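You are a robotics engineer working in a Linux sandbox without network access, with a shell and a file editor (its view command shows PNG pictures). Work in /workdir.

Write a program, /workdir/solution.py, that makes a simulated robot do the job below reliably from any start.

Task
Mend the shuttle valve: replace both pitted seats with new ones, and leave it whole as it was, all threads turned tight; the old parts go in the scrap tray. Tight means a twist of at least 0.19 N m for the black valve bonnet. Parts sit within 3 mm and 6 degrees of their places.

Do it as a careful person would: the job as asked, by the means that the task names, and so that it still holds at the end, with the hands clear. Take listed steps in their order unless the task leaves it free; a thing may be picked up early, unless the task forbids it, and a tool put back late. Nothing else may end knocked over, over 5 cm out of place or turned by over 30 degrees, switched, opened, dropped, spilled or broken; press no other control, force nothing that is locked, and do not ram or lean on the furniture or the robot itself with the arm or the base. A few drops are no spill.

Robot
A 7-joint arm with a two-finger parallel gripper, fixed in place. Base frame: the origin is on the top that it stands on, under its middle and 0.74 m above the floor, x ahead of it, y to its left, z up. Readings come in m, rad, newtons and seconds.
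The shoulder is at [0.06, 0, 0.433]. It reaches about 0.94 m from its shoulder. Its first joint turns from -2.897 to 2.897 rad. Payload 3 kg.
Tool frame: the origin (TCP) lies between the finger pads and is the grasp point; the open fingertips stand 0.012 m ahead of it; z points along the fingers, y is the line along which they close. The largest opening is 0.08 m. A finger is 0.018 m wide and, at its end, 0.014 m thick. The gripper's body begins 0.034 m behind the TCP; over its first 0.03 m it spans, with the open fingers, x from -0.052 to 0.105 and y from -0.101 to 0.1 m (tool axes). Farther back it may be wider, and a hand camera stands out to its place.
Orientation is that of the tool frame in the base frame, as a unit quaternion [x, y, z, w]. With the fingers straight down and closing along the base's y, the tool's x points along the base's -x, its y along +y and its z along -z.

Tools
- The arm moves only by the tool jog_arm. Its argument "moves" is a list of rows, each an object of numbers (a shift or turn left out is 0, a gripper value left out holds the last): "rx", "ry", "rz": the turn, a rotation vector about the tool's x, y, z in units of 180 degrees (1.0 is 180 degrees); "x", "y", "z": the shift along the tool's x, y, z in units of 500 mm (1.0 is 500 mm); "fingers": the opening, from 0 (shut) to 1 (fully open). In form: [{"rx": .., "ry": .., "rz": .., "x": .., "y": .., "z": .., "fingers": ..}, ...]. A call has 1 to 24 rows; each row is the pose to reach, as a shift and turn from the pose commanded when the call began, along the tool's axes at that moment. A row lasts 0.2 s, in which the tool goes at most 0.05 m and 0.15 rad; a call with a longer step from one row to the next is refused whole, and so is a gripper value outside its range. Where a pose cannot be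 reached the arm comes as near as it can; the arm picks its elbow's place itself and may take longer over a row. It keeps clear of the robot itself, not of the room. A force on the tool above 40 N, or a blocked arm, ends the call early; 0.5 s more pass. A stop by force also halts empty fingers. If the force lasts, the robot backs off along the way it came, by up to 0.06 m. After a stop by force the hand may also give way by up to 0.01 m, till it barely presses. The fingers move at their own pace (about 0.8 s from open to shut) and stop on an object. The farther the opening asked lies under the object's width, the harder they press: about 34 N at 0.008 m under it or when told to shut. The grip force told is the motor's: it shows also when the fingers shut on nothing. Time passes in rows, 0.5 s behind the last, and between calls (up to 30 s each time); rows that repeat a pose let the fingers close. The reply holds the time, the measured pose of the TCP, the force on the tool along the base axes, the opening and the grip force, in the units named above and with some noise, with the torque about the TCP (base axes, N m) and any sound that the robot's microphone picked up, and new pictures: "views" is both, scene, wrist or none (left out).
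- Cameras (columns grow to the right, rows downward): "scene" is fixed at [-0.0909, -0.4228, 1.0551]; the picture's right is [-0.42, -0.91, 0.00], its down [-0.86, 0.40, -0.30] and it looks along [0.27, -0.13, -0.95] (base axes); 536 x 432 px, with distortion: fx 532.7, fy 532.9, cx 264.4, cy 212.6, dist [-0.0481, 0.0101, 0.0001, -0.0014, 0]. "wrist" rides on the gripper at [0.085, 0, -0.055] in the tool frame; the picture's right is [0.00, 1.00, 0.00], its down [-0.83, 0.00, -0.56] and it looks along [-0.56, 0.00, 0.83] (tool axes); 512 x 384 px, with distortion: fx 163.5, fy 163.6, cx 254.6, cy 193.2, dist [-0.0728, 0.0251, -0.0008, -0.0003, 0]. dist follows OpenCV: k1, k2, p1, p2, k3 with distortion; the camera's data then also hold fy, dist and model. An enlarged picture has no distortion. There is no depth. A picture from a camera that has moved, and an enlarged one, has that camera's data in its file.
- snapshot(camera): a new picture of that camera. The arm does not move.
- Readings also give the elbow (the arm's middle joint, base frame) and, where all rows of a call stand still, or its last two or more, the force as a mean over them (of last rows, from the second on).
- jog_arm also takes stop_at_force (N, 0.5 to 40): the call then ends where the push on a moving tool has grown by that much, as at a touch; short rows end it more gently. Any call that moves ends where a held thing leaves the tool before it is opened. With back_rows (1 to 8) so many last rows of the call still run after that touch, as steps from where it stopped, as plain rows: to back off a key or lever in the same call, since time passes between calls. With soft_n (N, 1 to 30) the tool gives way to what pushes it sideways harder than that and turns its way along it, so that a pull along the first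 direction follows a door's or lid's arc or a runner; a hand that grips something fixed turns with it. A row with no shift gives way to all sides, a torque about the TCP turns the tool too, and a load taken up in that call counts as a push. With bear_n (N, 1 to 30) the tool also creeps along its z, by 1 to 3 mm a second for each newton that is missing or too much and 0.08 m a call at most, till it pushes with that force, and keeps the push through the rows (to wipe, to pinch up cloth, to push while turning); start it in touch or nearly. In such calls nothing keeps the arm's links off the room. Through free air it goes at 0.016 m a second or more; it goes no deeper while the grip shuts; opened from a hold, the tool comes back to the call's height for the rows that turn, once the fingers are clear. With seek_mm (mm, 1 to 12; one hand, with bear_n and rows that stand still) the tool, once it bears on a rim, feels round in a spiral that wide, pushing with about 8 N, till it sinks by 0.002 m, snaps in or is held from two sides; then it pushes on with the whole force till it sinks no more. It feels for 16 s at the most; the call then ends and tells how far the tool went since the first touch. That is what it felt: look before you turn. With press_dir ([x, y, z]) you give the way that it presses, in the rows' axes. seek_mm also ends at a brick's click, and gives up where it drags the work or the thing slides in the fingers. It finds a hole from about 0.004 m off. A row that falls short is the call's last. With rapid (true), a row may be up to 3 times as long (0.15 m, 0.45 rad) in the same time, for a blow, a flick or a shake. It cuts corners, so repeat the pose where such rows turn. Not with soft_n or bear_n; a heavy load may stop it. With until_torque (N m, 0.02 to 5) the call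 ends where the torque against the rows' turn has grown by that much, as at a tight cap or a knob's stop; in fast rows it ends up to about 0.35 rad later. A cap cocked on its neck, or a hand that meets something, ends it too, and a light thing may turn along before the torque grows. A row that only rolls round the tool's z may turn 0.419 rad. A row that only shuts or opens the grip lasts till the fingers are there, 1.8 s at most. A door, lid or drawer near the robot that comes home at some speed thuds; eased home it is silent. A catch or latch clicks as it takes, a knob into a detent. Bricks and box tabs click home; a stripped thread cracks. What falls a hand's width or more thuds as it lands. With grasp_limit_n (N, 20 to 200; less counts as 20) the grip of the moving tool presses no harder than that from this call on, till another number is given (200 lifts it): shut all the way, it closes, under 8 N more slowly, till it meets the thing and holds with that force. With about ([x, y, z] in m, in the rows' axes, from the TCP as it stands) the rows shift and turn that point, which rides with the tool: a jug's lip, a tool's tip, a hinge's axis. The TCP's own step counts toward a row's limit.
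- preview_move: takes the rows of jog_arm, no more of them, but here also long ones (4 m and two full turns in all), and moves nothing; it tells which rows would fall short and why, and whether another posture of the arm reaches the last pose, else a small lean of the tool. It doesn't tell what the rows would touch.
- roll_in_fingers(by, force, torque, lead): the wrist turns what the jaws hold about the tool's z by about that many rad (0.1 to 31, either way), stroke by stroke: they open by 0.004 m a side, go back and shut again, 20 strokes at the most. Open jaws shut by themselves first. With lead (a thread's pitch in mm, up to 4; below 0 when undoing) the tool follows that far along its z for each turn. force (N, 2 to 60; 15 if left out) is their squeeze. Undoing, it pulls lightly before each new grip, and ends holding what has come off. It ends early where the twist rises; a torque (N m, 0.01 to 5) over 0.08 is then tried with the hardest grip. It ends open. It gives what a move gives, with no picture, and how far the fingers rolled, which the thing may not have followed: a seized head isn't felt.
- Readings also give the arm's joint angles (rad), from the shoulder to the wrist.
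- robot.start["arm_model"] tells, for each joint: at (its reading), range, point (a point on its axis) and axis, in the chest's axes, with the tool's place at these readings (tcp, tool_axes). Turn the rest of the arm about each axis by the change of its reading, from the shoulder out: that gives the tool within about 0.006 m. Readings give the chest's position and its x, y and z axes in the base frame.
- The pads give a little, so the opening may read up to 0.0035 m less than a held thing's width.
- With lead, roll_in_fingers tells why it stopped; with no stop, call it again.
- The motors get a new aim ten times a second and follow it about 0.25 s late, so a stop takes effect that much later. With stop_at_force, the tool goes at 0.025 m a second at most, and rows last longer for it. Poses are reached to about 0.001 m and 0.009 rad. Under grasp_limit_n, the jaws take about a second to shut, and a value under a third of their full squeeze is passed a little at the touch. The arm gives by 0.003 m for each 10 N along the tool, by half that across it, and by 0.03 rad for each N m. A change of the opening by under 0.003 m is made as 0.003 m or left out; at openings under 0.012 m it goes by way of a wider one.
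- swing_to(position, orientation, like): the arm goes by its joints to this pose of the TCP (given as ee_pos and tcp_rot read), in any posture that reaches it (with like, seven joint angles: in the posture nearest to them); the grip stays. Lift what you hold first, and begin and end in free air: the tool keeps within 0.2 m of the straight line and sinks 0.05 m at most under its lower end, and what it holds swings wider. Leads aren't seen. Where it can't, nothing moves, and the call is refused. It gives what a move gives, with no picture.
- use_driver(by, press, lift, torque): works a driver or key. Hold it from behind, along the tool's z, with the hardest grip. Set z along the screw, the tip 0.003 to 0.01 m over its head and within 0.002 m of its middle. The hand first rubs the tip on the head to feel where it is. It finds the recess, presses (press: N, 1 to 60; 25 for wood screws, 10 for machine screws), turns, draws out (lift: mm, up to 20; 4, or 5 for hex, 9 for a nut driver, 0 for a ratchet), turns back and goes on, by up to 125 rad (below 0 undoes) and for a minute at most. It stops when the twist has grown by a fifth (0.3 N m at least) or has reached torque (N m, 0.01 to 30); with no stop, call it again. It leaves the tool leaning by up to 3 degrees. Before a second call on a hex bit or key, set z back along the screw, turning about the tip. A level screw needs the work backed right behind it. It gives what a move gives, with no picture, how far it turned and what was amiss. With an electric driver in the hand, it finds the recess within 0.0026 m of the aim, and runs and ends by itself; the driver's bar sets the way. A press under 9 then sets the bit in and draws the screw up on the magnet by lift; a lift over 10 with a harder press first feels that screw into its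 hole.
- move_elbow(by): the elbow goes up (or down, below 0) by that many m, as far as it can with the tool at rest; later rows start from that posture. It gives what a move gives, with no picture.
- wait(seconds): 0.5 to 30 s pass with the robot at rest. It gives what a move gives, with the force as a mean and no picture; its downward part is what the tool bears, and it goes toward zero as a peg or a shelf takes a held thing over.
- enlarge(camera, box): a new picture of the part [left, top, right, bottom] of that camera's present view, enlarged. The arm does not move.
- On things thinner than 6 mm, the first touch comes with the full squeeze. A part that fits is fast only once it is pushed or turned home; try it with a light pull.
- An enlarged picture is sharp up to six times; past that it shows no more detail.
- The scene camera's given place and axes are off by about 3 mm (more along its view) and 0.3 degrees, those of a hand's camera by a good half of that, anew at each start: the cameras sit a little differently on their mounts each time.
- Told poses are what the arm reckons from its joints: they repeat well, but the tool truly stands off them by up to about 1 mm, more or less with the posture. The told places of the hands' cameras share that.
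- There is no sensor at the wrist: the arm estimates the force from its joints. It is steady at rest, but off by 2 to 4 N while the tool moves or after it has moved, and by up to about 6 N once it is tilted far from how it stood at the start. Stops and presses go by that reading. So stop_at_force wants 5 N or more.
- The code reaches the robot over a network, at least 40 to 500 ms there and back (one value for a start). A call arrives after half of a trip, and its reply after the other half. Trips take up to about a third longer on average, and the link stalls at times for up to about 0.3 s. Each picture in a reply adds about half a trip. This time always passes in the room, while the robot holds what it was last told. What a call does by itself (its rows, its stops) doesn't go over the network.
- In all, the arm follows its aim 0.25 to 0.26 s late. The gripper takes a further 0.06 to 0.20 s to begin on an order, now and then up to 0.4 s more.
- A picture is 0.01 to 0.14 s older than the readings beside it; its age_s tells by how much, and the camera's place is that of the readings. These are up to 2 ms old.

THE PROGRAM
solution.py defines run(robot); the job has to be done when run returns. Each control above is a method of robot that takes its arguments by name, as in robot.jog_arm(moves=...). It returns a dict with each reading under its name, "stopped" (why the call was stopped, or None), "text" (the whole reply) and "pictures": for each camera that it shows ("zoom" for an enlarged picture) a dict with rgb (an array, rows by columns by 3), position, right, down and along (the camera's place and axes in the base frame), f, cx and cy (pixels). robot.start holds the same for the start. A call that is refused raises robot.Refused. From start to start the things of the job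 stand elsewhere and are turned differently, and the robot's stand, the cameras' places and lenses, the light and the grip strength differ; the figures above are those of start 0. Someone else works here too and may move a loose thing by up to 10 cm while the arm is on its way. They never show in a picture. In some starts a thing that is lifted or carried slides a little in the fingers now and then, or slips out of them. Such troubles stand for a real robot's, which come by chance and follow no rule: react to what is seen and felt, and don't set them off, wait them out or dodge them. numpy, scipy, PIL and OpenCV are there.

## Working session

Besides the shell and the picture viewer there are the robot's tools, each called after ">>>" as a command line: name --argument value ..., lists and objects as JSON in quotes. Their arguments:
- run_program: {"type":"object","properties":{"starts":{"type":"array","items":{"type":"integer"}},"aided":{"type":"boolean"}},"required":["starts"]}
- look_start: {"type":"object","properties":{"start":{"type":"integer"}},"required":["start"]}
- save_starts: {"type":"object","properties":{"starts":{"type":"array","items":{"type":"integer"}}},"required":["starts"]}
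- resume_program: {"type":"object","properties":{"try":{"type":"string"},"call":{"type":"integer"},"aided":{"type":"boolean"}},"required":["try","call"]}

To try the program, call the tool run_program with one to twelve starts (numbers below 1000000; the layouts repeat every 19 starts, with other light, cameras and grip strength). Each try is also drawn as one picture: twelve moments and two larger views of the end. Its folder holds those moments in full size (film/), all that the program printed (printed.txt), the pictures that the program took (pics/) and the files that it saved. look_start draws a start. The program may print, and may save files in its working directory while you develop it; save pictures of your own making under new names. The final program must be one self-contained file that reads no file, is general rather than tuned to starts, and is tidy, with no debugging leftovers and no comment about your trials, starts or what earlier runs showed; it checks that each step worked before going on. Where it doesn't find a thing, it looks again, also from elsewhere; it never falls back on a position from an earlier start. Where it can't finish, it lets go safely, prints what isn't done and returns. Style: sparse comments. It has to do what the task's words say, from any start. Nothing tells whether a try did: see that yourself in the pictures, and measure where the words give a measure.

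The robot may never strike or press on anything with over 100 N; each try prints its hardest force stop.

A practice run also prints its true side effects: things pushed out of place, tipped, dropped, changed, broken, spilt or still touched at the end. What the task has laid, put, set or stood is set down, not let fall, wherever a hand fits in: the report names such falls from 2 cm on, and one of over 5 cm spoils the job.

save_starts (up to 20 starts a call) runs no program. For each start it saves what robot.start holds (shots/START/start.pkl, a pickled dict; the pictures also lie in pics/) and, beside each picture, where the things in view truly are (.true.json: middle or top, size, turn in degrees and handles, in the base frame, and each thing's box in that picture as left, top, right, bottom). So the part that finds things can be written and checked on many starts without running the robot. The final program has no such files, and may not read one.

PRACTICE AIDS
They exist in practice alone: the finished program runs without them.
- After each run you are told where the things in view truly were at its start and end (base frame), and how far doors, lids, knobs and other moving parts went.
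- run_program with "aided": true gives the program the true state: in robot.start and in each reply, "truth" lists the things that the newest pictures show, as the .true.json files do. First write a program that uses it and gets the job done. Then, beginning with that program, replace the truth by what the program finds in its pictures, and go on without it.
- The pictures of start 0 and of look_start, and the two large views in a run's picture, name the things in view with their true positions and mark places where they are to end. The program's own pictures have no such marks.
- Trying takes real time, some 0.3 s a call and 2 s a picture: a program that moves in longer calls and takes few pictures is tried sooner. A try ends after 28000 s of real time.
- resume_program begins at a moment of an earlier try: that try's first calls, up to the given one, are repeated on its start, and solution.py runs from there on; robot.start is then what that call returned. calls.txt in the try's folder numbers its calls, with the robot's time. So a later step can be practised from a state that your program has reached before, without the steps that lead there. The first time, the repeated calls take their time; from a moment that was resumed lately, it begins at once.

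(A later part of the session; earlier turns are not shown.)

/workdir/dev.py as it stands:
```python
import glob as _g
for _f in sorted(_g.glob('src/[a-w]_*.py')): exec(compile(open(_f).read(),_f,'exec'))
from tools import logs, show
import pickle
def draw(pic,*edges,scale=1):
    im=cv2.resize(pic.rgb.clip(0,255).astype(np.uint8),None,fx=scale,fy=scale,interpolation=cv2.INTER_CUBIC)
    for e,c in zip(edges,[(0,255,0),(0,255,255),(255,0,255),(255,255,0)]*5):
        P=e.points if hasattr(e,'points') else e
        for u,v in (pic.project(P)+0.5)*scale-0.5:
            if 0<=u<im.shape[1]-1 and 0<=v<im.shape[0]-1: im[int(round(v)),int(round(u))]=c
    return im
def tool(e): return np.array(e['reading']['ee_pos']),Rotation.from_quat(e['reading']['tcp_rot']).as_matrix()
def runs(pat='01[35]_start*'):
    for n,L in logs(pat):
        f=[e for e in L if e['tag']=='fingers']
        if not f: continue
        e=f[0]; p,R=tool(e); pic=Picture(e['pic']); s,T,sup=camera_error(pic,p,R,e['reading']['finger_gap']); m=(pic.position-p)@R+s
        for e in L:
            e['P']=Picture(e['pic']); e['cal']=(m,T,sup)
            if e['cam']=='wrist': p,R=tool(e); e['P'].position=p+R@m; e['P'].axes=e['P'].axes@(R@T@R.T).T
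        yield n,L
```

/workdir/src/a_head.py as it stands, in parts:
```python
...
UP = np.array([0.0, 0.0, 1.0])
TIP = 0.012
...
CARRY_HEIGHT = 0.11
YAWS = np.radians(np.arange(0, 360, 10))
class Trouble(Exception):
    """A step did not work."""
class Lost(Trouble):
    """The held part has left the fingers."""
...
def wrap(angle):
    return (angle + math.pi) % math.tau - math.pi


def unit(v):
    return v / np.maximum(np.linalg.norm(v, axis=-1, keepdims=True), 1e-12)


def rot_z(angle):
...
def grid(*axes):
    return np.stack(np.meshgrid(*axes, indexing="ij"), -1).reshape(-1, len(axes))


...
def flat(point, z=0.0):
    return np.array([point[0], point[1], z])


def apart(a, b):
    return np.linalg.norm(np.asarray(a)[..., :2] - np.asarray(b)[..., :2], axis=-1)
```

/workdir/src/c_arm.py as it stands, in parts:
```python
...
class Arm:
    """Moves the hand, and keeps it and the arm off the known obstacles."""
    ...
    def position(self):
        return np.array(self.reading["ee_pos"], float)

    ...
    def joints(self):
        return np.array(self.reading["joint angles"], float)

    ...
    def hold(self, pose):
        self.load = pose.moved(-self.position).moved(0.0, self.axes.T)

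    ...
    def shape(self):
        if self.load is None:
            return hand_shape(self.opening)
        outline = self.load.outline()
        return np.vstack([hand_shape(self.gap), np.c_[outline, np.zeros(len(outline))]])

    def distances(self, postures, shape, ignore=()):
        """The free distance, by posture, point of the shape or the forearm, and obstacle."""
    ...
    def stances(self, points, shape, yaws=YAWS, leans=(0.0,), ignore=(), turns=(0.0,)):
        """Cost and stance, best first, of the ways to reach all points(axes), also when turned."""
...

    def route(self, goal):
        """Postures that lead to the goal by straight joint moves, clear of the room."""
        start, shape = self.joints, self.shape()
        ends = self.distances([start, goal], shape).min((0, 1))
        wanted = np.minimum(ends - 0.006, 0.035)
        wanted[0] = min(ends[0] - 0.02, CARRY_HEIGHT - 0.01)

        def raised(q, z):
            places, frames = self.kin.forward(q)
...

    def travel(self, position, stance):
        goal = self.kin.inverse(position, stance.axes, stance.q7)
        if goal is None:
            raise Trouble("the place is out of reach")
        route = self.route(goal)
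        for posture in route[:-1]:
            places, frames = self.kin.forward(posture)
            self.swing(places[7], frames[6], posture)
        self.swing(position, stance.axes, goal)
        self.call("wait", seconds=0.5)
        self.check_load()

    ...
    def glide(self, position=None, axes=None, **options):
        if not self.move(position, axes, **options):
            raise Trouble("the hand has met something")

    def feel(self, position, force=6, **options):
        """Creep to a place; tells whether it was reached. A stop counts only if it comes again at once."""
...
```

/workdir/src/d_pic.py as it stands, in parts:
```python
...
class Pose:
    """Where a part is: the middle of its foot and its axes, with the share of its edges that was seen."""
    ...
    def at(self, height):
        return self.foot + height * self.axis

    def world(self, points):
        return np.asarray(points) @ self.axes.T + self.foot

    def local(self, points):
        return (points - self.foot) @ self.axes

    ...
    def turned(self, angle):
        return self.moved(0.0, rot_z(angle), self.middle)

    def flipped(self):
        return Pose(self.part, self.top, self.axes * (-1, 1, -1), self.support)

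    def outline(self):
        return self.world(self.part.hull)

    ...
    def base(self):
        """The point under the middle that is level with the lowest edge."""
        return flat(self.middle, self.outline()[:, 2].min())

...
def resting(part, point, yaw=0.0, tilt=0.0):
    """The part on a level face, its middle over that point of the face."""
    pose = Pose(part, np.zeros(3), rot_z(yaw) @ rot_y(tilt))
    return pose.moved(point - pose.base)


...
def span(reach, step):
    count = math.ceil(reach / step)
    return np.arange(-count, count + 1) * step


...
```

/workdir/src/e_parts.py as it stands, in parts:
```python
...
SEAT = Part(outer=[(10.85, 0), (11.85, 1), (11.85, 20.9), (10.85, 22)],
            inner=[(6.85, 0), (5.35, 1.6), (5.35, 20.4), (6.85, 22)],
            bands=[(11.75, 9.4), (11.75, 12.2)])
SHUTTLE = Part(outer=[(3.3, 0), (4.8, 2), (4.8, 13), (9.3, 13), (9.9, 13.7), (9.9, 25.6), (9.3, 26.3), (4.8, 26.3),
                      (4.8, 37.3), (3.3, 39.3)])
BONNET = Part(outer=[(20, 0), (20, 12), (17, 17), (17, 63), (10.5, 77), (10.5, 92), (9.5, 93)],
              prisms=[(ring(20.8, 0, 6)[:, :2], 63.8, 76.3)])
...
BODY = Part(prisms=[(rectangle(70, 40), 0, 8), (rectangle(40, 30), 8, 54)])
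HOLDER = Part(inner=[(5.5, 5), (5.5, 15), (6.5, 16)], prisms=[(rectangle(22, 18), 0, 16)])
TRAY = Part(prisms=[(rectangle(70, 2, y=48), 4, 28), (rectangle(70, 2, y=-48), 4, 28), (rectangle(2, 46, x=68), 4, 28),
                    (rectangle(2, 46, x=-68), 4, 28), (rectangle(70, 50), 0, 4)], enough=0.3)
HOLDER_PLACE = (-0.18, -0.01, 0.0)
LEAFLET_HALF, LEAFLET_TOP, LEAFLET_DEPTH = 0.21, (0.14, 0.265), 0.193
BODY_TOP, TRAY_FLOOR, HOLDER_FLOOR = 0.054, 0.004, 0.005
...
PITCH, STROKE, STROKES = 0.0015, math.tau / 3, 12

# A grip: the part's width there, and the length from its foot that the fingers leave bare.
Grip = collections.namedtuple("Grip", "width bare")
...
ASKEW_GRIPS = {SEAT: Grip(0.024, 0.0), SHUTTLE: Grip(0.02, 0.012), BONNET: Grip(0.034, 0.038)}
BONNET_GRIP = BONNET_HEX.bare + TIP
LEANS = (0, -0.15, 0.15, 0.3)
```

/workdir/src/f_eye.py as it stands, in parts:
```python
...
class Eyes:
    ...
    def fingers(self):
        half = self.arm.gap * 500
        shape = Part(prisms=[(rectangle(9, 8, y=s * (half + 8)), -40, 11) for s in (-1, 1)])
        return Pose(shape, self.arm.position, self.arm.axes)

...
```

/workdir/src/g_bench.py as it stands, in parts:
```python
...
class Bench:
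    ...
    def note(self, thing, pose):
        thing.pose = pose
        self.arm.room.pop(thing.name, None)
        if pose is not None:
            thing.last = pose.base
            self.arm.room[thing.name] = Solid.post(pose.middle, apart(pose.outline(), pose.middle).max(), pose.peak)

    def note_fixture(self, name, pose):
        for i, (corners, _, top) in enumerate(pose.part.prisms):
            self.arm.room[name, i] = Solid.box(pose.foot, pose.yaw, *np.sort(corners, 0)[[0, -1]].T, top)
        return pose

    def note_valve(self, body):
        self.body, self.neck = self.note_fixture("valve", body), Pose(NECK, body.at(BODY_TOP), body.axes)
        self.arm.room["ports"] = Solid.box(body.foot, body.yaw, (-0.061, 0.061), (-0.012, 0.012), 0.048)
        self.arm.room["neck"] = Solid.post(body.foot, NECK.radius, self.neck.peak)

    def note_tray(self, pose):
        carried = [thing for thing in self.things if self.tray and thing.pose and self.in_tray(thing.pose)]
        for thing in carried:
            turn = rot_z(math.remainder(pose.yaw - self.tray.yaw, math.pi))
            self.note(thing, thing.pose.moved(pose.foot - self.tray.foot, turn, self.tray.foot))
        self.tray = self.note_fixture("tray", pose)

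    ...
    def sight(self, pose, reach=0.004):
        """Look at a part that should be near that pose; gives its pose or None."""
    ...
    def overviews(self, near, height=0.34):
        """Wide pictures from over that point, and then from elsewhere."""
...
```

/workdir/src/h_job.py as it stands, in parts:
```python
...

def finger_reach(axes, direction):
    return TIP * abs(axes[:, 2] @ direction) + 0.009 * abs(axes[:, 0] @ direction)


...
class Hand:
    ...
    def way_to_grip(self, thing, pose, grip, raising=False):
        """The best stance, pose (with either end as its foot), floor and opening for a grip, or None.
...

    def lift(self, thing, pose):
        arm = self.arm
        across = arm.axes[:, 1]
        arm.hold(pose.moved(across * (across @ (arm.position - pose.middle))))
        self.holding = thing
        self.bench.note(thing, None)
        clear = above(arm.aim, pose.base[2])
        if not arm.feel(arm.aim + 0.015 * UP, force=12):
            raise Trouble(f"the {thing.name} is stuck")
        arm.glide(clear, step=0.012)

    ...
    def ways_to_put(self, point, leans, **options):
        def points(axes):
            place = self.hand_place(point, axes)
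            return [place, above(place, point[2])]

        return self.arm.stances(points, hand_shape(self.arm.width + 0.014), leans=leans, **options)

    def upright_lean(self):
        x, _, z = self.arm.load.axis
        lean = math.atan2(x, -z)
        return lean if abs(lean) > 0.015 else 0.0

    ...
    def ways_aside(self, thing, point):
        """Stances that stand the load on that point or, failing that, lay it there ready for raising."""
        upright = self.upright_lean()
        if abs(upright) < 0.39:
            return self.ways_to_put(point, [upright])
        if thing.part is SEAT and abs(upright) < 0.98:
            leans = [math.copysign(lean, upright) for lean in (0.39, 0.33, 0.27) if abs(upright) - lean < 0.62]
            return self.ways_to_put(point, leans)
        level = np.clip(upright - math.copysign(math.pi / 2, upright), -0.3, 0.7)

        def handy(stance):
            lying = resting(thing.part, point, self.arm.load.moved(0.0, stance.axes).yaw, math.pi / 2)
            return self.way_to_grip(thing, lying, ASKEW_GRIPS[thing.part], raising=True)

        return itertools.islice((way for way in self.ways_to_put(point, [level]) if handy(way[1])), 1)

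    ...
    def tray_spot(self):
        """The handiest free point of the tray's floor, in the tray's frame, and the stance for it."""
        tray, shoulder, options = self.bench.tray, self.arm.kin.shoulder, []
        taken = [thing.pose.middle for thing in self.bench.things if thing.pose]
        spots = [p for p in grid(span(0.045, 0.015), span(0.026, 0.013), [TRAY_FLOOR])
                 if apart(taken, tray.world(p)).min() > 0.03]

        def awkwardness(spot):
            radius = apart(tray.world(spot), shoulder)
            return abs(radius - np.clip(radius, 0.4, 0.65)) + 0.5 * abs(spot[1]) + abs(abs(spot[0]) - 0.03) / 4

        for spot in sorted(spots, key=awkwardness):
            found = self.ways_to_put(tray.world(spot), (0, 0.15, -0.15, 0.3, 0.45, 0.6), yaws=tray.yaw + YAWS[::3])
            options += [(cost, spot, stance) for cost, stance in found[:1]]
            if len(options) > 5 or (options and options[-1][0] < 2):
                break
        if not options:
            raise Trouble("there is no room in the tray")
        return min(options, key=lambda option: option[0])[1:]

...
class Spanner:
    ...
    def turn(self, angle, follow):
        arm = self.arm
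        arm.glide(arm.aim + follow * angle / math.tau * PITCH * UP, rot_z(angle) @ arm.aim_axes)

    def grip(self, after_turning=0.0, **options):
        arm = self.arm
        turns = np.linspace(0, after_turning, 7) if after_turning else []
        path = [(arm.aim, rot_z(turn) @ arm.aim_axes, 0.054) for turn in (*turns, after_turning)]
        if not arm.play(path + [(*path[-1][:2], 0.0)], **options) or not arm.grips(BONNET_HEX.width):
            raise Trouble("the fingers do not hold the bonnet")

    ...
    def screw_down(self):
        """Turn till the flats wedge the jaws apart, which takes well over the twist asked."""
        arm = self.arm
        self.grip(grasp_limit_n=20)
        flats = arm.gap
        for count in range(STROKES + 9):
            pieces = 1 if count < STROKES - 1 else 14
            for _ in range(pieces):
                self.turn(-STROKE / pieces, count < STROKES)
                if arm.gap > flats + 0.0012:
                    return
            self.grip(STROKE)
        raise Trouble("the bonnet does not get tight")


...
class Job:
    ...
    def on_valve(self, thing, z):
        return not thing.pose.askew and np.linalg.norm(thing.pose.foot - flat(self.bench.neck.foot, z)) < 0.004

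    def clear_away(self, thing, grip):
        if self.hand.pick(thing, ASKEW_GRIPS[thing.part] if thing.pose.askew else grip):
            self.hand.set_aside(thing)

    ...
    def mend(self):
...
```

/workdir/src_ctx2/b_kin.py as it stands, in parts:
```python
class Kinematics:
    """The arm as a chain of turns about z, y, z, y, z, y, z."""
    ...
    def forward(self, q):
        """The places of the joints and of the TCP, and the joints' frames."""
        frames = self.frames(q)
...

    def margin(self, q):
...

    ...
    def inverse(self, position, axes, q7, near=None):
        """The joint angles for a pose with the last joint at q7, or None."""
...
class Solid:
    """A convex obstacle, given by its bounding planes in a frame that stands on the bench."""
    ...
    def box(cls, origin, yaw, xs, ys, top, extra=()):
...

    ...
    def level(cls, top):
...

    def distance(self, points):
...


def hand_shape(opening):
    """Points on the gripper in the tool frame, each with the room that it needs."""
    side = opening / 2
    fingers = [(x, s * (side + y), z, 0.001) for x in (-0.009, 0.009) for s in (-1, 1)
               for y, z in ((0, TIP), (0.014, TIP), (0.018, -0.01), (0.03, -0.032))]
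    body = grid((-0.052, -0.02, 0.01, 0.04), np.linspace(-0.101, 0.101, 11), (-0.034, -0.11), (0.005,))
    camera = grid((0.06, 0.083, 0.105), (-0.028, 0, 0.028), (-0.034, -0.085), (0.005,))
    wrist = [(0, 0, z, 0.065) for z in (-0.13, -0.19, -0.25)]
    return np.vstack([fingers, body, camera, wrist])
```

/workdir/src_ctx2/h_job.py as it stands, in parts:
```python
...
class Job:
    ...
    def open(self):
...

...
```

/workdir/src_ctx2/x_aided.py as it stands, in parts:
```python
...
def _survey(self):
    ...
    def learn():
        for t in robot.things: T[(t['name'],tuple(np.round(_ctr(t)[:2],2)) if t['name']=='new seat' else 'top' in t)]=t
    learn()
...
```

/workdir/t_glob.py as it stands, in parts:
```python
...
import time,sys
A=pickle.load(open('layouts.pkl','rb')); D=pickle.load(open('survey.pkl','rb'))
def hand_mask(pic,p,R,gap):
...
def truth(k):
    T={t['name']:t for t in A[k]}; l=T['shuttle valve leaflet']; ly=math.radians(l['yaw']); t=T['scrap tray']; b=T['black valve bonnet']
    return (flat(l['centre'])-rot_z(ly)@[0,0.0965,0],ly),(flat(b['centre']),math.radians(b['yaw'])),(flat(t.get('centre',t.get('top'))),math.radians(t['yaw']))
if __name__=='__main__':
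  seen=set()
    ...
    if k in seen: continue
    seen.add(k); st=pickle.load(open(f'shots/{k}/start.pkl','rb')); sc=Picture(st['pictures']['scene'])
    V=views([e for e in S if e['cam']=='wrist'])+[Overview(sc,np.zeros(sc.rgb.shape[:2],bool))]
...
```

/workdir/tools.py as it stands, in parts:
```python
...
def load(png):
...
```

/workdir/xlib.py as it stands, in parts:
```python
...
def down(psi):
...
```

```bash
                self.clear_away(bonnet, BONNET_HEX)
            elif self.spanner.reach(-1):
                bench.note_valve(bench.body.moved(flat(bonnet.pose.foot - bench.body.foot)))
                self.hand.lift(bonnet, self.spanner.unscrew())
                self.hand.set_aside(bonnet)

        return Goal("taking the bonnet off", lambda: self.off_valve(bonnet), step)

    def shuttle_out(self):
        shuttle, holder = self.bench.shuttle, self.bench.holder

        def step():
            if shuttle.pose.askew:
                self.clear_away(shuttle, SHUTTLE_PIN)
            elif self.hand.pick(shuttle, SHUTTLE_PIN):
                self.hand.insert(shuttle, Socket(holder.at(HOLDER_FLOOR), holder.peak, holder))

        return Goal("taking the shuttle out", lambda: self.off_valve(shuttle), step)

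    def scrapped(self, seat):
        def step():
            in_neck = seat.pose.base[2] < self.bench.neck.peak and apart(seat.pose.middle, self.bench.neck.foot) < 0.006
            if self.hand.pick(seat, ASKEW_GRIPS[SEAT] if seat.pose.askew else SEAT_TOP if in_neck else SEAT_MIDDLE):
                self.hand.discard(seat)

        return Goal(f"putting the {seat.name} in the tray", lambda: self.bench.in_tray(seat.pose), step)

    def fitted(self, thing, grip, z, under=None):
        hand, neck = self.hand, self.bench.neck

        def step():
            hold = ASKEW_GRIPS[thing.part] if thing.pose.askew else grip
            raising = thing.pose.askew and hand.way_to_grip(thing, thing.pose, hold, raising=True)
            direct = not thing.pose.askew or (raising and thing.part is not SEAT)
            if not hand.pick(thing, hold, raising):
                return
            if direct:
                base = under.pose if under else neck
                hand.insert(thing, Socket(flat(neck.foot, z), base.peak, neck if thing.part is BONNET else base))
            else:
                hand.set_aside(thing)

        return Goal(f"fitting the {thing.name}", lambda: self.tight or self.on_valve(thing, z), step)

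    def tightened(self):
        arm, bench = self.arm, self.bench

        def step():
            if not self.spanner.reach(1):
                return
            loose = bench.bonnet.pose
            self.spanner.screw_down()
            shut = Pose(BONNET, flat(loose.foot, BODY_TOP), rot_z(arm.yaw))
            arm.fingers(0.056, grasp_limit_n=200)
            arm.glide(arm.aim + 0.055 * UP)
            bench.note(bench.bonnet, bench.sight(shut))
            self.tight = bench.bonnet.pose is not None and bench.bonnet.pose.foot[2] < BODY_TOP + 0.002
            arm.glide(arm.aim + 0.05 * UP)

        return Goal("turning the bonnet tight", lambda: self.tight, step)

    def mend(self):
        bench = self.bench
        bench.survey()
        (old_lower, old_upper), (lower, upper) = bench.old, bench.new
        self.achieve([self.bonnet_off(), self.scrapped(old_upper), self.shuttle_out(), self.scrapped(old_lower)])
        self.achieve([self.fitted(lower, SEAT_TOP, LOWER_SEAT_FOOT),
                      self.fitted(bench.shuttle, SHUTTLE_PIN, SHUTTLE_FOOT, lower),
                      self.fitted(upper, SEAT_MIDDLE, UPPER_SEAT_FOOT, bench.shuttle),
                      self.fitted(bench.bonnet, BONNET_HEX, LOOSE_BONNET_FOOT, upper)])
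        self.achieve([self.tightened()])
        bench.review(bench.tray.foot)
        self.achieve([self.scrapped(old_upper), self.scrapped(old_lower)])


def run(robot):
    job = Job(robot)
    try:
        job.mend()
        print("The valve is mended.")
    except (Trouble, robot.Refused) as trouble:
        print(f"Not done, from {job.task} on: {trouble}.")
        with contextlib.suppress(robot.Refused):
            job.hand.withdraw()
E
cat > src/x_run.py <<'E'
_NAMES={id(v):k for k,v in list(globals().items()) if isinstance(v,Part)}
_match=match; _SPY=[]
def match(picture,guesses,reach,freedoms,screens=(),**k):
    r=_match(picture,guesses,reach,freedoms,screens,**k); g=guesses[len(guesses)//2]
    m=silhouette(picture,r.outline(),0); c=picture.rgb[m].T+8
    say('     match',_NAMES.get(id(g.part)),'sup %.2f'%r.support,'foot',(r.foot*1e3).round(1).tolist(),'d',((r.middle-g.middle)*1e3).round(1).tolist(),'tilt %.1f yaw %.1f'%(math.degrees(r.tilt),math.degrees(r.yaw)),'g/b %.2f'%(np.median(c[1]/c[2]) if m.any() else 0),'ANY' if len(guesses)>30 else '')
    if _SPY and _SPY[0].log: _SPY[0].log[-1].setdefault('fits',[]).append(dict(part=_NAMES.get(id(g.part)),foot=r.foot,axes=r.axes,support=r.support,guess=(g.foot,g.axes),cam=picture.position,cam_axes=picture.axes,pts=r.edges(picture,screens).points,screens=[(_NAMES.get(id(s.part)),s.foot,s.axes) for s in screens],n=len(guesses),reach=reach))
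    return r
def _wrap(cls,name,loud=False):
    f=getattr(cls,name)
    def g(self,*a,**k):
        say('==',name,*[getattr(x,'name','') for x in a])
        try:
            r=f(self,*a,**k)
            if name in('is_bare','calibrate'): say('   ->',r)
            if name=='search' and _SPY[0].last['time_s']>100: p=a[0].pose; print('found',a[0].name,(p.middle*1e3).round().tolist(),'tilt',round(math.degrees(p.tilt)),'#',_SPY[0].n)
            return r
        except Trouble as e:
            if not getattr(e,'told',0): say('!!',name,e); print('!!',name,*[getattr(x,'name','') for x in a][:1],e,'#',_SPY[0].n); e.told=1
            raise
    setattr(cls,name,g)
for _n in 'pick insert let_go lower discard set_aside withdraw'.split(): _wrap(Hand,_n)
for _n in 'reach unscrew screw_down'.split(): _wrap(Spanner,_n)
for _n in 'survey search review find_fixture is_bare'.split(): _wrap(Bench,_n)
_wrap(Eyes,'calibrate')
_fl=fit_leaflet
def fit_leaflet(v,g):
    r=_fl(v,g); say('   leaflet %.2f'%r[0],r[1].round(3),round(math.degrees(r[2]))); return r
_run=run
def run(robot):
    robot=Spy(robot); _SPY[:]=[robot]
    try: _run(robot)
    finally: robot.save()
E
sed -i 's#aided) L=.*#inject) L="src/[a-w]_*.py src/x_dbg.py src/x_run.py src/x_inject.py";;#' build.sh; ./build.sh debug && echo ok
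```

```text
ok
```

```bash
cd /workdir && python - <<'P'
p='src/h_job.py'; s=open(p).read()
s=s.replace("lambda: self.tight or self.on_valve(thing, z)","lambda: self.on_valve(thing, z)")
s=s.replace('''        flats = arm.gap
        for count in range(STROKES + 9):
            pieces = 1 if count < STROKES - 1 else 14
            for _ in range(pieces):
                self.turn(-STROKE / pieces, count < STROKES)''','''        flats = arm.gap
        strokes = min((self.bench.bonnet.pose.foot[2] - BODY_TOP) / PITCH * math.tau / STROKE, STROKES)
        for count in range(STROKES + 9):
            pieces = 1 if count < strokes - 2 else 14
            for _ in range(pieces):
                self.turn(-STROKE / pieces, count < strokes)''')
open(p,'w').write(s)
P
cat > t_plan.py <<'E'
from dev import *
import sys,time,multiprocessing as mp
A=pickle.load(open('layouts.pkl','rb'))
class Fake:
    class Refused(Exception): pass
    def __init__(s,k):
        s.start=pickle.load(open(f'shots/{k}/start.pkl','rb')); s.kin=Kinematics(s.start); s.r=dict(s.start,stopped=None,text=''); s.n=0; s.low=9; s.job=None; s.hits=[]
    def put(s,p,R,q): s.n+=1; s.r=dict(s.r,ee_pos=p,tcp_rot=Rotation.from_matrix(R).as_quat(),text='',**{'joint angles':q}); return s.r
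    def wait(s,seconds): return s.r
    def swing_to(s,position,like,orientation): return s.put(np.array(position),Rotation.from_quat(orientation).as_matrix(),np.array(like))
    def jog_arm(s,moves,**k):
        p0=np.array(s.r['ee_pos']); R0=Rotation.from_quat(s.r['tcp_rot']).as_matrix(); q=np.array(s.r['joint angles']); q70=q[6]
        for m in moves[::3]+moves[-1:]:
            rv=np.array([m['rx'],m['ry'],m['rz']])*math.pi; p=p0+R0@np.array([m['x'],m['y'],m['z']])*.5; R=R0@Rotation.from_rotvec(rv).as_matrix()
            c=[s.kin.inverse(p,R,q70+rv[2]+d,q) for d in(0,.15,-.15,.3,-.3)]; c=[x for x in c if x is not None]
            if not c: s.r=dict(s.r,text='out of reach'); return s.r
            q=c[0]
        s.r['finger_gap']=m['fingers']*.08 or s.width; return s.put(p,R,q)
def make(k):
    rb=Fake(k); job=Job(rb); b=job.bench; arm=job.arm
    T={t['name']:t for t in A[k]}; l=T['shuttle valve leaflet']; ly=math.radians(l['yaw']); t=T['scrap tray']; v=T['black valve bonnet']
    def grips(w): arm.width=rb.width=rb.r['finger_gap']=w; return True
    rb.width=.036; arm.grips=grips
    b.sight=lambda pose,reach=0:pose; b.look_at_load=lambda:None; b.is_bare=lambda p:True; b.review=lambda p:None
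    def survey():
        arm.room['leaflet']=Solid.level(.27); b.eyes.overview=lambda:None
        for _ in itertools.islice(b.overviews(None),2): pass
        face=(*unit(np.array([0,-LEAFLET_TOP[1],LEAFLET_TOP[0]])),0.005)
        arm.room['leaflet']=Solid.box(flat(l['centre'])-rot_z(ly)@[0,0.0965,0],ly,(-.215,.215),(-.005,.198),.265,[face])
        b.note_valve(Pose(BODY,flat(v['centre']),rot_z(math.radians(v['yaw'])))); b.note(b.bonnet,Pose(BONNET,b.neck.foot,b.body.axes))
        for th,z in((b.old[0],.058),(b.shuttle,.067),(b.old[1],.093)): b.note(th,Pose(th.part,flat(b.neck.foot,z)))
        b.holder=b.note_fixture('holder',Pose(HOLDER,b.body.world(HOLDER_PLACE),b.body.axes))
        b.note_tray(Pose(TRAY,flat(t.get('centre',t.get('top'))),rot_z(math.radians(t['yaw']))))
        for th,s in zip(b.new,[s for s in A[k] if s['name']=='new seat']): b.note(th,Pose(SEAT,flat(s['centre'])))
        b.ground+=[b.body.foot,b.holder.foot,b.tray.foot,*(s.last for s in b.new)]
        for near in (b.body.foot,b.tray.foot,b.holder.foot): next(b.overviews(near))
    b.survey=survey
    def sd(): 
        sp=job.spanner; sp.grip(); sp.turn(-STROKE,0); sp.grip(STROKE); sp.turn(-STROKE,0)
    job.spanner.screw_down=sd
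    job.log=[]; w=job.hand.withdraw
    def wd():
        e=sys.exc_info()[1]
        if not isinstance(e,Lost): job.log.append(f'{job.task}: {e}')
        w()
    job.hand.withdraw=wd
    return rb,job
def trial(a):
    k,seed=a; rb,job=make(k); b=job.bench; rng=np.random.default_rng(seed); t0=time.time(); what=''
    if seed:
        victim=[b.new[0],b.shuttle,b.bonnet,b.old[1],b.new[1],b.shuttle][seed%6]; cnt=[0]; nth=2 if victim in(b.shuttle,b.bonnet) and seed%12>=6 else 1
        lift=job.hand.lift; drop={}
        def lf(thing,pose):
            lift(thing,pose)
            if thing is victim:
                cnt[0]+=1
                if cnt[0]==nth: job.arm.load=None; raise Lost(job.arm.position)
        job.hand.lift=lf
        def search(thing):
            nonlocal what
            while True:
                p=flat(thing.last)+flat(rng.normal(0,.06,2)); pose=resting(thing.part,p,rng.uniform(0,6.28),math.pi/2)
                if min(s.distance(pose.outline()).min() for n,s in job.arm.room.items() if n!='bench')>.002: break
            what=f'{thing.name} at {np.round(b.body.local(p)[:2],2)} r={apart(p,job.arm.kin.shoulder):.2f}'; b.note(thing,pose)
        b.search=search
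    try: job.mend(); res='ok'
    except Trouble as e: res=f'FAIL {job.task}: {e}'
    return k,seed,res,what,rb.n,round(time.time()-t0),job.log
if __name__=='__main__':
    jobs=[(k,s) for k in range(19) for s in ([0] if len(sys.argv)<2 else [100*k*12+i for i in range(int(sys.argv[1]),int(sys.argv[2]))])]
    with mp.Pool() as P: R=P.map(trial,jobs,1)
    for r in R:
        if r[2]!='ok' or r[-1]: print(*r[:-1],r[-1][:1] if r[2]=='ok' else '')
    print(sum(r[2]=='ok' for r in R),'of',len(R),'max time',max(r[5] for r in R))
E
nproc; export OMP_NUM_THREADS=1 OPENBLAS_NUM_THREADS=1; time python t_plan.py 2>&1 | tail -22
```

```text
2
2 0 FAIL fitting the new lower seat: there is no clear way for the arm  100 9 
6 0 FAIL putting the old lower seat in the tray: there is no room in the tray  121 3 
12 0 FAIL putting the old upper seat in the tray: there is no clear way for the arm  90 5 
15 0 FAIL fitting the new lower seat: there is no clear way for the arm  97 4 
16 0 ok  192 4 ['fitting the new lower seat: there is no clear way for the arm']
15 of 19 max time 9
real	0m31.138s
user	1m1.400s
sys	0m0.123s
```

```bash
cd /workdir && cat > t_why.py <<'E'
from t_plan import *
np.set_printoptions(precision=2,suppress=True,linewidth=200)
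ro=Arm.route
def route(self,goal):
    try: return ro(self,goal)
    except Trouble:
        sh=self.shape(); print(' start',self.joints,self.position,'\n goal ',goal,self.kin.forward(goal)[0][7])
        D=self.distances(np.linspace(self.joints,goal,30),sh); E=self.distances([self.joints,goal],sh).min(1)
        for i,n in enumerate(self.room):
            if D[...,i].min()<.036: t,pt=np.unravel_index(D[...,i].argmin(),D.shape[:2]); print('   ',n,'%.3f'%D[...,i].min(),'t',t,'pt',pt,'/',len(sh),'ends',E[:,i]*1e3)
        raise SystemExit
Arm.route=route
for a in sys.argv[1:]:
    k,s=map(int,a.split(':'))
    try: print(trial((k,s)))
    except SystemExit: print('^',a)
E
python t_why.py 2:0 12:0 15:0 16:0; python - <<'P'
import pickle
A=pickle.load(open('/workdir/layouts.pkl','rb'))
import numpy as np
for k in (2,6,12,15,16,9): print(k,[(t['name'][:5],t.get('centre',t.get('top'))[:2],round(np.hypot(t.get('centre',t.get('top'))[0]-.06,t.get('centre',t.get('top'))[1]),2),t['yaw']) for t in A[k] if t['name'][:3] not in('red',)])
P
```

```text
 start [-0.08  0.5   1.    2.77 -1.1   0.5  -2.24] [0.16 0.29 0.13] 
 goal  [ 0.23  0.62 -0.12  2.01  0.3   0.64  0.58] [0.63 0.07 0.13]
    ('valve', 1) 0.034 t 17 pt 16 / 125 ends [272.68  67.94]
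    neck 0.026 t 19 pt 16 / 125 ends [287.88  70.2 ]
    bonnet 0.013 t 25 pt 9 / 125 ends [236.53  47.86]
    shuttle 0.026 t 17 pt 1 / 125 ends [185.08 130.44]
^ 2:0
 start [-1.45  0.78  0.    1.59 -0.    0.77 -1.97] [ 0.14 -0.69  0.17] 
 goal  [-0.93  0.27 -0.03  2.88 -1.   -0.01 -1.82] [ 0.29 -0.2   0.13]
    leaflet -0.059 t 21 pt 82 / 173 ends [188.35  77.04]
^ 12:0
 start [ 0.47  0.44 -0.    2.42  0.    0.28 -1.99] [0.49 0.22 0.13] 
 goal  [ 0.89  0.22 -0.    2.92  1.01  0.   -1.18] [0.3  0.17 0.13]
    bonnet 0.022 t 18 pt 9 / 125 ends [68.   50.44]
^ 15:0
 start [ 1.55  1.12 -0.08  1.11  0.04  0.76 -2.88] [0.12 0.79 0.13] 
 goal  [ 2.23  0.34 -0.76  2.67  0.94  0.47  0.24] [0.15 0.36 0.15]
    mast 0.025 t 26 pt 175 / 173 ends [136.58  35.43]
    bonnet 0.014 t 8 pt 126 / 173 ends [ 61.58 166.05]
^ 16:0
2 [('new s', [0.631, 0.073], np.float64(0.58), 37.0), ('new s', [0.427, 0.103], np.float64(0.38), 108.0), ('black', [0.64, 0.195], np.float64(0.61), 0.0), ('scrap', [0.156, 0.278], np.float64(0.29), -118.0), ('shutt', [0.591, 0.585], np.float64(0.79), 12.0)]
6 [('new s', [0.663, 0.446], np.float64(0.75), -9.0), ('new s', [0.637, 0.522], np.float64(0.78), -95.0), ('black', [0.392, 0.117], np.float64(0.35), -135.0), ('scrap', [0.844, 0.347], np.float64(0.86), -138.0), ('shutt', [0.843, 0.036], np.float64(0.78), -124.0)]
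12 [('new s', [0.087, -0.573], np.float64(0.57), 55.0), ('new s', [0.19, -0.36], np.float64(0.38), -102.0), ('black', [0.145, -0.69], np.float64(0.7), -90.0), ('scrap', [0.273, -0.154], np.float64(0.26), -74.0), ('shutt', [0.403, -0.585], np.float64(0.68), -69.0)]
15 [('new s', [0.295, 0.168], np.float64(0.29), -159.0), ('new s', [0.273, 0.227], np.float64(0.31), 29.0), ('black', [0.527, 0.449], np.float64(0.65), 45.0), ('scrap', [0.501, 0.192], np.float64(0.48), 111.0), ('shutt', [0.204, 0.534], np.float64(0.55), 53.0)]
16 [('new s', [0.125, 0.788], np.float64(0.79), -47.0), ('new s', [0.18, 0.487], np.float64(0.5), -22.0), ('black', [0.145, 0.36], np.float64(0.37), -90.0), ('scrap', [0.298, 0.634], np.float64(0.68), -174.0), ('shutt', [0.57, 0.492], np.float64(0.71), -93.0)]
9 [('new s', [0.381, 0.327], np.float64(0.46), -176.0), ('new s', [0.682, 0.424], np.float64(0.75), -125.0), ('black', [0.392, 0.117], np.float64(0.35), -135.0), ('scrap', [0.825, 0.298], np.float64(0.82), -143.0), ('shutt', [0.653, -0.063], np.float64(0.6), -132.0)]
```

```bash
cd /workdir && python - <<'P'
p='src/c_arm.py'; s=open(p).read()
a=s.index('    def route(self, goal):'); b=s.index('    def travel(')
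s=s[:a]+'''    def raised(self, posture, z):
        """A like posture with the hand at least that high."""
        places, frames = self.kin.forward(posture)
        outward = unit(flat(places[7] - self.kin.shoulder))
        for shift in (0, 0.04, -0.04, 0.08, -0.08, 0.12, 0.17) if places[7][2] < z - 0.02 else ():
            via = self.kin.inverse(flat(places[7], z) + shift * outward, frames[6], posture[6], posture)
            if via is not None and self.kin.margin(via) > 0.06:
                return via
        return posture

    def route(self, goal):
        """Postures that lead to the goal by straight joint moves, clear of the room."""
        start, shape = self.joints, self.shape()
        ends = self.distances([start, goal], shape).min((0, 1))

        def clear(a, b, room):
            wanted = np.minimum(ends - 0.005, room)
            wanted[0] = min(ends[0] - 0.02, CARRY_HEIGHT - 0.01)
            path = np.linspace(a, b, 3 + int(np.abs(b - a).max() / 0.04))
            return (self.distances(path, shape).min((0, 1)) >= wanted).all()

        for room, z in itertools.product((0.035, 0.02, 0.01), (0.0, 0.2, 0.25, 0.3, 0.36, 0.42)):
            a, b = self.raised(start, z), self.raised(goal, z)
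            low_a, low_b = self.raised(start, z / 2 + 0.06), self.raised(goal, z / 2 + 0.06)
            for vias in ([a], [b], [a, b], [low_a, a, b, low_b]) if z else ([],):
                legs = [start, *vias, goal]
                if all(clear(p, q, room) for p, q in zip(legs, legs[1:])):
                    pieces = [np.linspace(p, q, 2 + int(np.abs(q - p)[:6].max() / 1.1))[1:]
                              for p, q in zip(legs, legs[1:]) if np.abs(q - p).max() > 1e-6]
                    return np.vstack(pieces or [goal])
        raise Trouble("there is no clear way for the arm")

'''+s[b:]
open(p,'w').write(s)
p='src/h_job.py'; s=open(p).read()
s=s.replace("grid(span(0.045, 0.015), span(0.026, 0.013), [TRAY_FLOOR])","grid(span(0.048, 0.012), span(0.028, 0.014), [TRAY_FLOOR])").replace(".min() > 0.03]",".min() > 0.028]")
s=s.replace("(0, 0.15, -0.15, 0.3, 0.45, 0.6)","(0, 0.15, -0.15, 0.3, 0.45, 0.6, 0.75)")
open(p,'w').write(s)
P
export OMP_NUM_THREADS=1 OPENBLAS_NUM_THREADS=1; time python t_plan.py 2>&1 | tail -22;  time python t_plan.py 7 13 2>&1 | tail -40 | cut -c1-200
```

```text
2 0 FAIL fitting the new lower seat: there is no clear way for the arm  100 20 
6 0 FAIL putting the old lower seat in the tray: there is no room in the tray  121 8 
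17 of 19 max time 20
0 9 FAIL putting the old upper seat in the tray: the hand cannot get at the old upper seat old upper seat at [ 0.12 -0.05] r=0.81 60 0 
0 11 FAIL fitting the shuttle: the hand cannot get at the shuttle shuttle at [-0.26 -0.01] r=0.44 126 7 
1 1209 FAIL putting the old upper seat in the tray: the hand cannot get at the old upper seat old upper seat at [0.09 0.04] r=0.79 60 0 
2 2407 FAIL fitting the new lower seat: there is no clear way for the arm  100 19 
2 2408 FAIL fitting the new lower seat: there is no clear way for the arm  100 19 
2 2409 FAIL fitting the new lower seat: there is no clear way for the arm old upper seat at [0.09 0.05] r=0.72 113 18 
2 2410 FAIL fitting the new lower seat: there is no clear way for the arm  100 20 
2 2411 FAIL fitting the new lower seat: there is no clear way for the arm  100 20 
2 2412 FAIL fitting the new lower seat: there is no clear way for the arm  100 20 
3 3610 FAIL fitting the new upper seat: the hand cannot get at the new upper seat new upper seat at [-0.25  0.1 ] r=0.48 147 9 
4 4811 FAIL fitting the shuttle: the hand cannot get at the shuttle shuttle at [-0.3   0.07] r=0.58 125 4 
5 6009 FAIL putting the old upper seat in the tray: the hand cannot get at the old upper seat old upper seat at [0.03 0.05] r=0.38 64 2 
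5 6011 FAIL fitting the shuttle: the hand cannot get at the shuttle shuttle at [-0.11 -0.05] r=0.48 126 4 
6 7207 FAIL putting the old lower seat in the tray: there is no room in the tray  121 7 
6 7208 FAIL putting the old lower seat in the tray: there is no room in the tray  121 7 
6 7209 FAIL putting the old upper seat in the tray: the hand cannot get at the old upper seat old upper seat at [ 0.02 -0.06] r=0.31 58 1 
6 7210 FAIL putting the old lower seat in the tray: there is no room in the tray  121 7 
6 7211 FAIL putting the old lower seat in the tray: there is no room in the tray  121 7 
6 7212 FAIL putting the old lower seat in the tray: there is no room in the tray  121 7 
7 8410 FAIL fitting the new upper seat: there is no clear way for the arm new upper seat at [-0.12 -0.16] r=0.44 164 8 
9 10809 FAIL putting the old upper seat in the tray: the hand cannot get at the old upper seat old upper seat at [ 0.09 -0.1 ] r=0.23 58 1 
10 12009 FAIL putting the old upper seat in the tray: the hand cannot get at the old upper seat old upper seat at [0.03 0.07] r=0.73 59 1 
11 13209 FAIL putting the old upper seat in the tray: the hand cannot get at the old upper seat old upper seat at [ 0.01 -0.12] r=0.30 65 2 
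11 13210 FAIL turning the bonnet tight: there is no clear way for the arm new upper seat at [-0.27  0.05] r=0.59 213 8 
11 13211 FAIL fitting the shuttle: the hand cannot get at the shuttle shuttle at [-0.15 -0.1 ] r=0.46 134 4 
12 14407 FAIL fitting the shuttle: the hand cannot get at the shuttle shuttle at [-0.24 -0.  ] r=0.45 152 7 
13 15609 FAIL putting the old upper seat in the tray: the hand cannot get at the old upper seat old upper seat at [ 0.07 -0.09] r=0.21 61 1 
13 15611 FAIL fitting the shuttle: the hand cannot get at the shuttle shuttle at [-0.26 -0.06] r=0.53 133 6 
14 16809 FAIL putting the old upper seat in the tray: the hand cannot get at the old upper seat old upper seat at [-0.15 -0.05] r=0.60 60 1 
15 18012 FAIL fitting the new lower seat: the hand cannot get at the new lower seat new lower seat at [-0.34 -0.07] r=0.32 104 4 
16 19207 FAIL fitting the shuttle: the hand cannot get at the shuttle shuttle at [-0.09  0.01] r=0.46 125 5 
16 19209 FAIL putting the old upper seat in the tray: the hand cannot get at the old upper seat old upper seat at [-0.    0.07] r=0.40 60 1 
16 19212 FAIL fitting the new lower seat: there is no clear way for the arm new lower seat at [-0.36  0.03] r=0.73 125 4 
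18 21608 ok bonnet at [-0.2  0.2] r=0.65 225 6 ['fitting the bonnet: there is no clear way for the arm']
81 of 114 max time 20
real	0m58.192s
user	1m50.509s
sys	0m0.338s

real	5m38.038s
user	11m4.626s
sys	0m0.225s
```

```bash
cd /workdir && python - <<'P'
p='src/h_job.py'; s=open(p).read()
a=s.index('def finger_reach'); b=s.index('    def lift(self')
s=s[:a]+'''# A planned grasp: the part's pose and the grip on it, the stance, the fingertips' lowest height and their opening.
Grasp = collections.namedtuple("Grasp", "pose grip stance floor opening")


def grip_point(pose, grip, axes, floor):
    """Where the TCP goes for that grip, the fingertips clear of the floor and the palm clear of the part."""
    reach = TIP * abs(axes[2, 2]) + 0.009 * abs(axes[2, 0])
    point = pose.at(grip.height if pose.askew else grip.height + reach - TIP)
    point = flat(point, max(point[2], floor + reach + 0.0015))
    return point + axes[:, 2] * min(((pose.outline() - point) @ axes[:, 2]).min() + 0.03, 0)


def above(point, floor):
    """The point, raised till what rests on that floor hangs clear of the things about."""
    return point + max(CARRY_HEIGHT - floor, 0.065) * UP


class Hand:
    """Picks, carries and sets down."""

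    def __init__(self, arm, bench):
        self.arm, self.bench, self.holding = arm, bench, None

    def best_grasp(self, thing, options, lifts=(0.0,)):
        """The best grasp among the options (pose, grip, yaw, leans), as low and as wide open as there is room for."""
        for lift, play in [(0.0, 0.02)] + [(lift, 0.008) for lift in lifts]:
            found = []
            for pose, grip, yaw, leans in options:
                across, floor = rot_z(yaw)[:, 1], pose.base[2] + lift
                width = np.ptp(pose.outline() @ across) if pose.askew else grip.width

                def points(axes):
                    point = grip_point(pose, grip, axes, floor)
                    return [point, above(point, floor)]

                for cost, stance in self.arm.stances(points, hand_shape(width + play), [yaw], leans, [thing.name])[:1]:
                    found.append((cost + 20 * abs(leans[0]) * (not pose.askew), Grasp(pose, grip, stance, floor, width + play)))
            if found:
                return min(found, key=lambda item: item[0])[1]
        return None

    def upright_grasp(self, thing, grip):
        yaws = thing.pose.yaw + YAWS[::6] if thing.part is BONNET else YAWS
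        options = ([(thing.pose, grip, yaw, leans) for yaw in yaws] for leans in ((0,), (-0.15, 0.15, 0.3), (0.45, -0.3, 0.6)))
        return next(filter(None, (self.best_grasp(thing, option, (0.0, 0.008)) for option in options)), None)

    def raising_grasp(self, thing, pose):
        """A grasp with the hand leaning along a fallen part, so that it can turn the part upright."""
        ends = (pose, pose.flipped()) if pose.tilt > 1.3 and pose.part is not BONNET else (pose,)
        options = [(end, RAISING_GRIPS[pose.part], end.yaw + math.pi, min(end.tilt, 0.74) - np.array([0, 0.06, 0.12]))
                   for end in ends]
        return self.best_grasp(thing, options)

    def clearing_grasp(self, thing):
        """Any grasp of a fallen part: by its flanks or its ends, and askew if need be, as the jaws square it up."""
        pose, part = thing.pose, thing.part
        grips = [(Grip(RAISING_GRIPS[part].width, part.height / 2), side) for side in (0, math.pi)]
        if pose.tilt > 1.3 and part is not BONNET:
            grips += [(Grip(part.height, part.height / 2), side) for side in (-math.pi / 2, math.pi / 2)]
        lifts = np.array([0, 0.35, 0.65, 0.95]) * min(part.radius, 0.012)
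        for skews, leans in itertools.product(((0,), (-0.25, 0.25), (-0.5, 0.5)), ((0, 0.2, -0.2), (0.4, -0.36, 0.6, 0.75))):
            options = [(pose, grip, pose.yaw + side + skew, leans) for grip, side in grips for skew in skews]
            grasp = self.best_grasp(thing, options, lifts)
            if grasp:
                return grasp
        return None

    def any_grasp(self, thing, grip):
        return self.clearing_grasp(thing) if thing.pose.askew else self.upright_grasp(thing, grip)

    def pick(self, thing, grasp):
        """Grip the thing and lift it; tells whether it was there to be gripped."""
        arm, bench = self.arm, self.bench
        if not grasp:
            raise Trouble(f"the hand cannot get at the {thing.name}")
        pose, grip, stance, floor, opening = grasp
        hover, top = above(grip_point(pose, grip, stance.axes, floor), floor), pose.peak
        arm.fingers(max(opening, grip.width + 0.02))
        arm.travel(hover, stance)
        pose = bench.sight(pose, 0.015)
        if pose:
            arm.glide(flat(grip_point(pose, grip, stance.axes, floor), top + 0.03))
            pose = bench.sight(pose)
        if pose:
            axes = stance.turned(wrap(pose.yaw - grasp.pose.yaw) * (pose.askew or thing.part is BONNET)).axes
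            point = grip_point(pose, grip, axes, floor)
            arm.opening = opening
            arm.glide(flat(point, top + 0.02), axes)
            goal = arm.aim + flat(point - arm.position, point[2] - arm.aim[2])
            if arm.feel(goal, step=0.003) or arm.position[2] < goal[2] + 0.002:
                arm.fingers(0.0)
                if arm.grips(grip.width):
                    self.lift(thing, pose.turned(math.remainder(arm.yaw - pose.yaw, math.pi / 2) * pose.askew))
                    return True
                arm.fingers(opening)
        arm.glide(flat(arm.aim, hover[2]))
        bench.note(thing, None)
        return False

'''+s[b:]
s=s.replace('''        across = arm.axes[:, 1]
        arm.hold(''','''        across = arm.axes[:, 1]
        pose = pose.flipped() if pose.axis @ arm.axes[:, 2] > 0 and pose.part is not BONNET else pose
        arm.hold(''')
s=s.replace('''        upright = self.upright_lean()
        if abs(upright) < 0.39:
            return self.ways_to_put(point, [upright])
        if thing.part is SEAT and abs(upright) < 0.98:''','''        upright = math.pi / 2 if abs(self.arm.load.axis[1]) > 0.7 else self.upright_lean()
        if abs(upright) < 0.39:
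            return self.ways_to_put(point, [upright])
        if thing.part is SEAT and abs(upright) < 0.98:''')
s=s.replace("return self.way_to_grip(thing, lying, ASKEW_GRIPS[thing.part], raising=True)","return self.raising_grasp(thing, lying)")
s=s.replace("level = np.clip(upright - math.copysign(math.pi / 2, upright), -0.3, 0.7)","level = np.clip(upright - math.copysign(math.pi / 2, upright), -0.36, 0.7)")
s=s.replace("if self.hand.pick(thing, ASKEW_GRIPS[thing.part] if thing.pose.askew else grip):","if self.hand.pick(thing, self.hand.any_grasp(thing, grip)):")
s=s.replace("elif self.hand.pick(shuttle, SHUTTLE_PIN):","elif self.hand.pick(shuttle, self.hand.upright_grasp(shuttle, SHUTTLE_PIN)):")
s=s.replace("if self.hand.pick(seat, ASKEW_GRIPS[SEAT] if seat.pose.askew else SEAT_TOP if in_neck else SEAT_MIDDLE):","if self.hand.pick(seat, self.hand.any_grasp(seat, SEAT_TOP if in_neck else SEAT_MIDDLE)):")
s=s.replace('''            hold = ASKEW_GRIPS[thing.part] if thing.pose.askew else grip
            raising = thing.pose.askew and hand.way_to_grip(thing, thing.pose, hold, raising=True)
            direct = not thing.pose.askew or (raising and thing.part is not SEAT)
            if not hand.pick(thing, hold, raising):''','''            raising = thing.pose.askew and hand.raising_grasp(thing, thing.pose)
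            direct = not thing.pose.askew or (raising and thing.part is not SEAT)
            if not hand.pick(thing, raising or hand.any_grasp(thing, grip)):''')
s=s.replace("BONNET_GRIP","BONNET_HEX.height")
open(p,'w').write(s)
p='src/e_parts.py'; s=open(p).read()
s=s[:s.index('# A grip:')]+'''# A grip: the part's width there, and the TCP's height over its foot.
Grip = collections.namedtuple("Grip", "width height")
SEAT_MIDDLE, SEAT_TOP = Grip(0.024, 0.015), Grip(0.024, 0.0225)
SHUTTLE_PIN, BONNET_HEX = Grip(0.0096, 0.0393), Grip(0.036, 0.068)
RAISING_GRIPS = {SEAT: Grip(0.024, 0.012), SHUTTLE: Grip(0.02, 0.0265), BONNET: Grip(0.034, 0.052)}
'''
open(p,'w').write(s)
p='src/b_kin.py'; s=open(p).read()
s=s.replace("grid((-0.052, -0.02, 0.01, 0.04), np.linspace(-0.101, 0.101, 11), (-0.034, -0.11), (0.005,))","grid((-0.052, -0.024, 0.004, 0.034), np.linspace(-0.101, 0.101, 11), (-0.034, -0.11), (0.003,))")
s=s.replace("grid((0.06, 0.083, 0.105)","grid((0.058, 0.082, 0.105)")
open(p,'w').write(s)
P
export OMP_NUM_THREADS=1 OPENBLAS_NUM_THREADS=1; python t_why.py 2:0 7:8410 11:13210 16:19212 18:21608
cat > t_tray.py <<'E'
from t_plan import *
rb,job=make(6); b=job.bench; b.survey(); arm=job.arm; h=job.hand
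arm.load=Pose(SEAT,[0,0,.0225],np.diag([1.,-1,-1])); arm.width=.024
for x in span(.048,.012):
    row=[]
    for y in span(.028,.014):
        f=h.ways_to_put(b.tray.world([x,y,.004]),(0,.15,.3,.45,.6,.75),yaws=b.tray.yaw+YAWS[::3]); row.append('%4.1f/%.2f'%(f[0][0],f[0][1].lean) if f else '    -    ')
    print('%.3f r=%.3f'%(x,apart(b.tray.world([x,0,0]),arm.kin.shoulder)),*row)
E
python t_tray.py
```

```text
(2, 0, 'ok', '', 176, 11, [])
(7, 8410, 'ok', 'new upper seat at [-0.12 -0.16] r=0.44', 205, 4, [])
 start [ 1.59  0.85 -0.46  1.72  0.98  1.22  0.49] [0.2  0.58 0.13] 
 goal  [ 1.    0.74  0.25  2.04 -0.7   0.01  0.28] [0.2  0.62 0.13]
    leaflet -0.032 t 15 pt 16 / 173 ends [55.15 68.46]
^ 11:13210
 start [ 1.6   0.58 -0.32  2.2   0.92  0.39 -1.61] [0.24 0.52 0.13] 
 goal  [ 0.12  1.02  0.79  2.23 -1.15  0.03 -3.5 ] [0.24 0.52 0.13]
    bench 0.004 t 17 pt 13 / 125 ends [119.14 110.52]
    ('valve', 1) 0.028 t 20 pt 24 / 125 ends [89.57 66.98]
    ports 0.025 t 19 pt 22 / 125 ends [74.35 72.98]
    neck 0.035 t 8 pt 36 / 125 ends [90.76 54.48]
    ('tray', 0) 0.022 t 17 pt 116 / 125 ends [91.14 82.52]
    ('tray', 2) 0.032 t 14 pt 84 / 125 ends [91.14 82.52]
    new upper seat 0.007 t 20 pt 1 / 125 ends [97.14 88.52]
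    shuttle 0.027 t 16 pt 38 / 125 ends [74.84 69.51]
    old lower seat 0.029 t 18 pt 116 / 125 ends [93.14 84.52]
    new lower seat 0.006 t 13 pt 9 / 125 ends [95.44 86.82]
^ 16:19212
(18, 21608, 'ok', 'bonnet at [-0.09 -0.1 ] r=0.45', 201, 3, [])
-0.048 r=0.903     -         -         -         -         -    
-0.036 r=0.892     -         -         -         -         -    
-0.024 r=0.880     -         -         -         -         -    
-0.012 r=0.869     -         -         -         -         -    
0.000 r=0.857     -         -         -         -         -    
0.012 r=0.846     -         -         -         -         -    
0.024 r=0.835     -     20.4/0.60 17.8/0.45     -         -    
0.036 r=0.823     -         -     13.6/0.45     -         -    
0.048 r=0.812     -         -     14.4/0.30     -         -    
```

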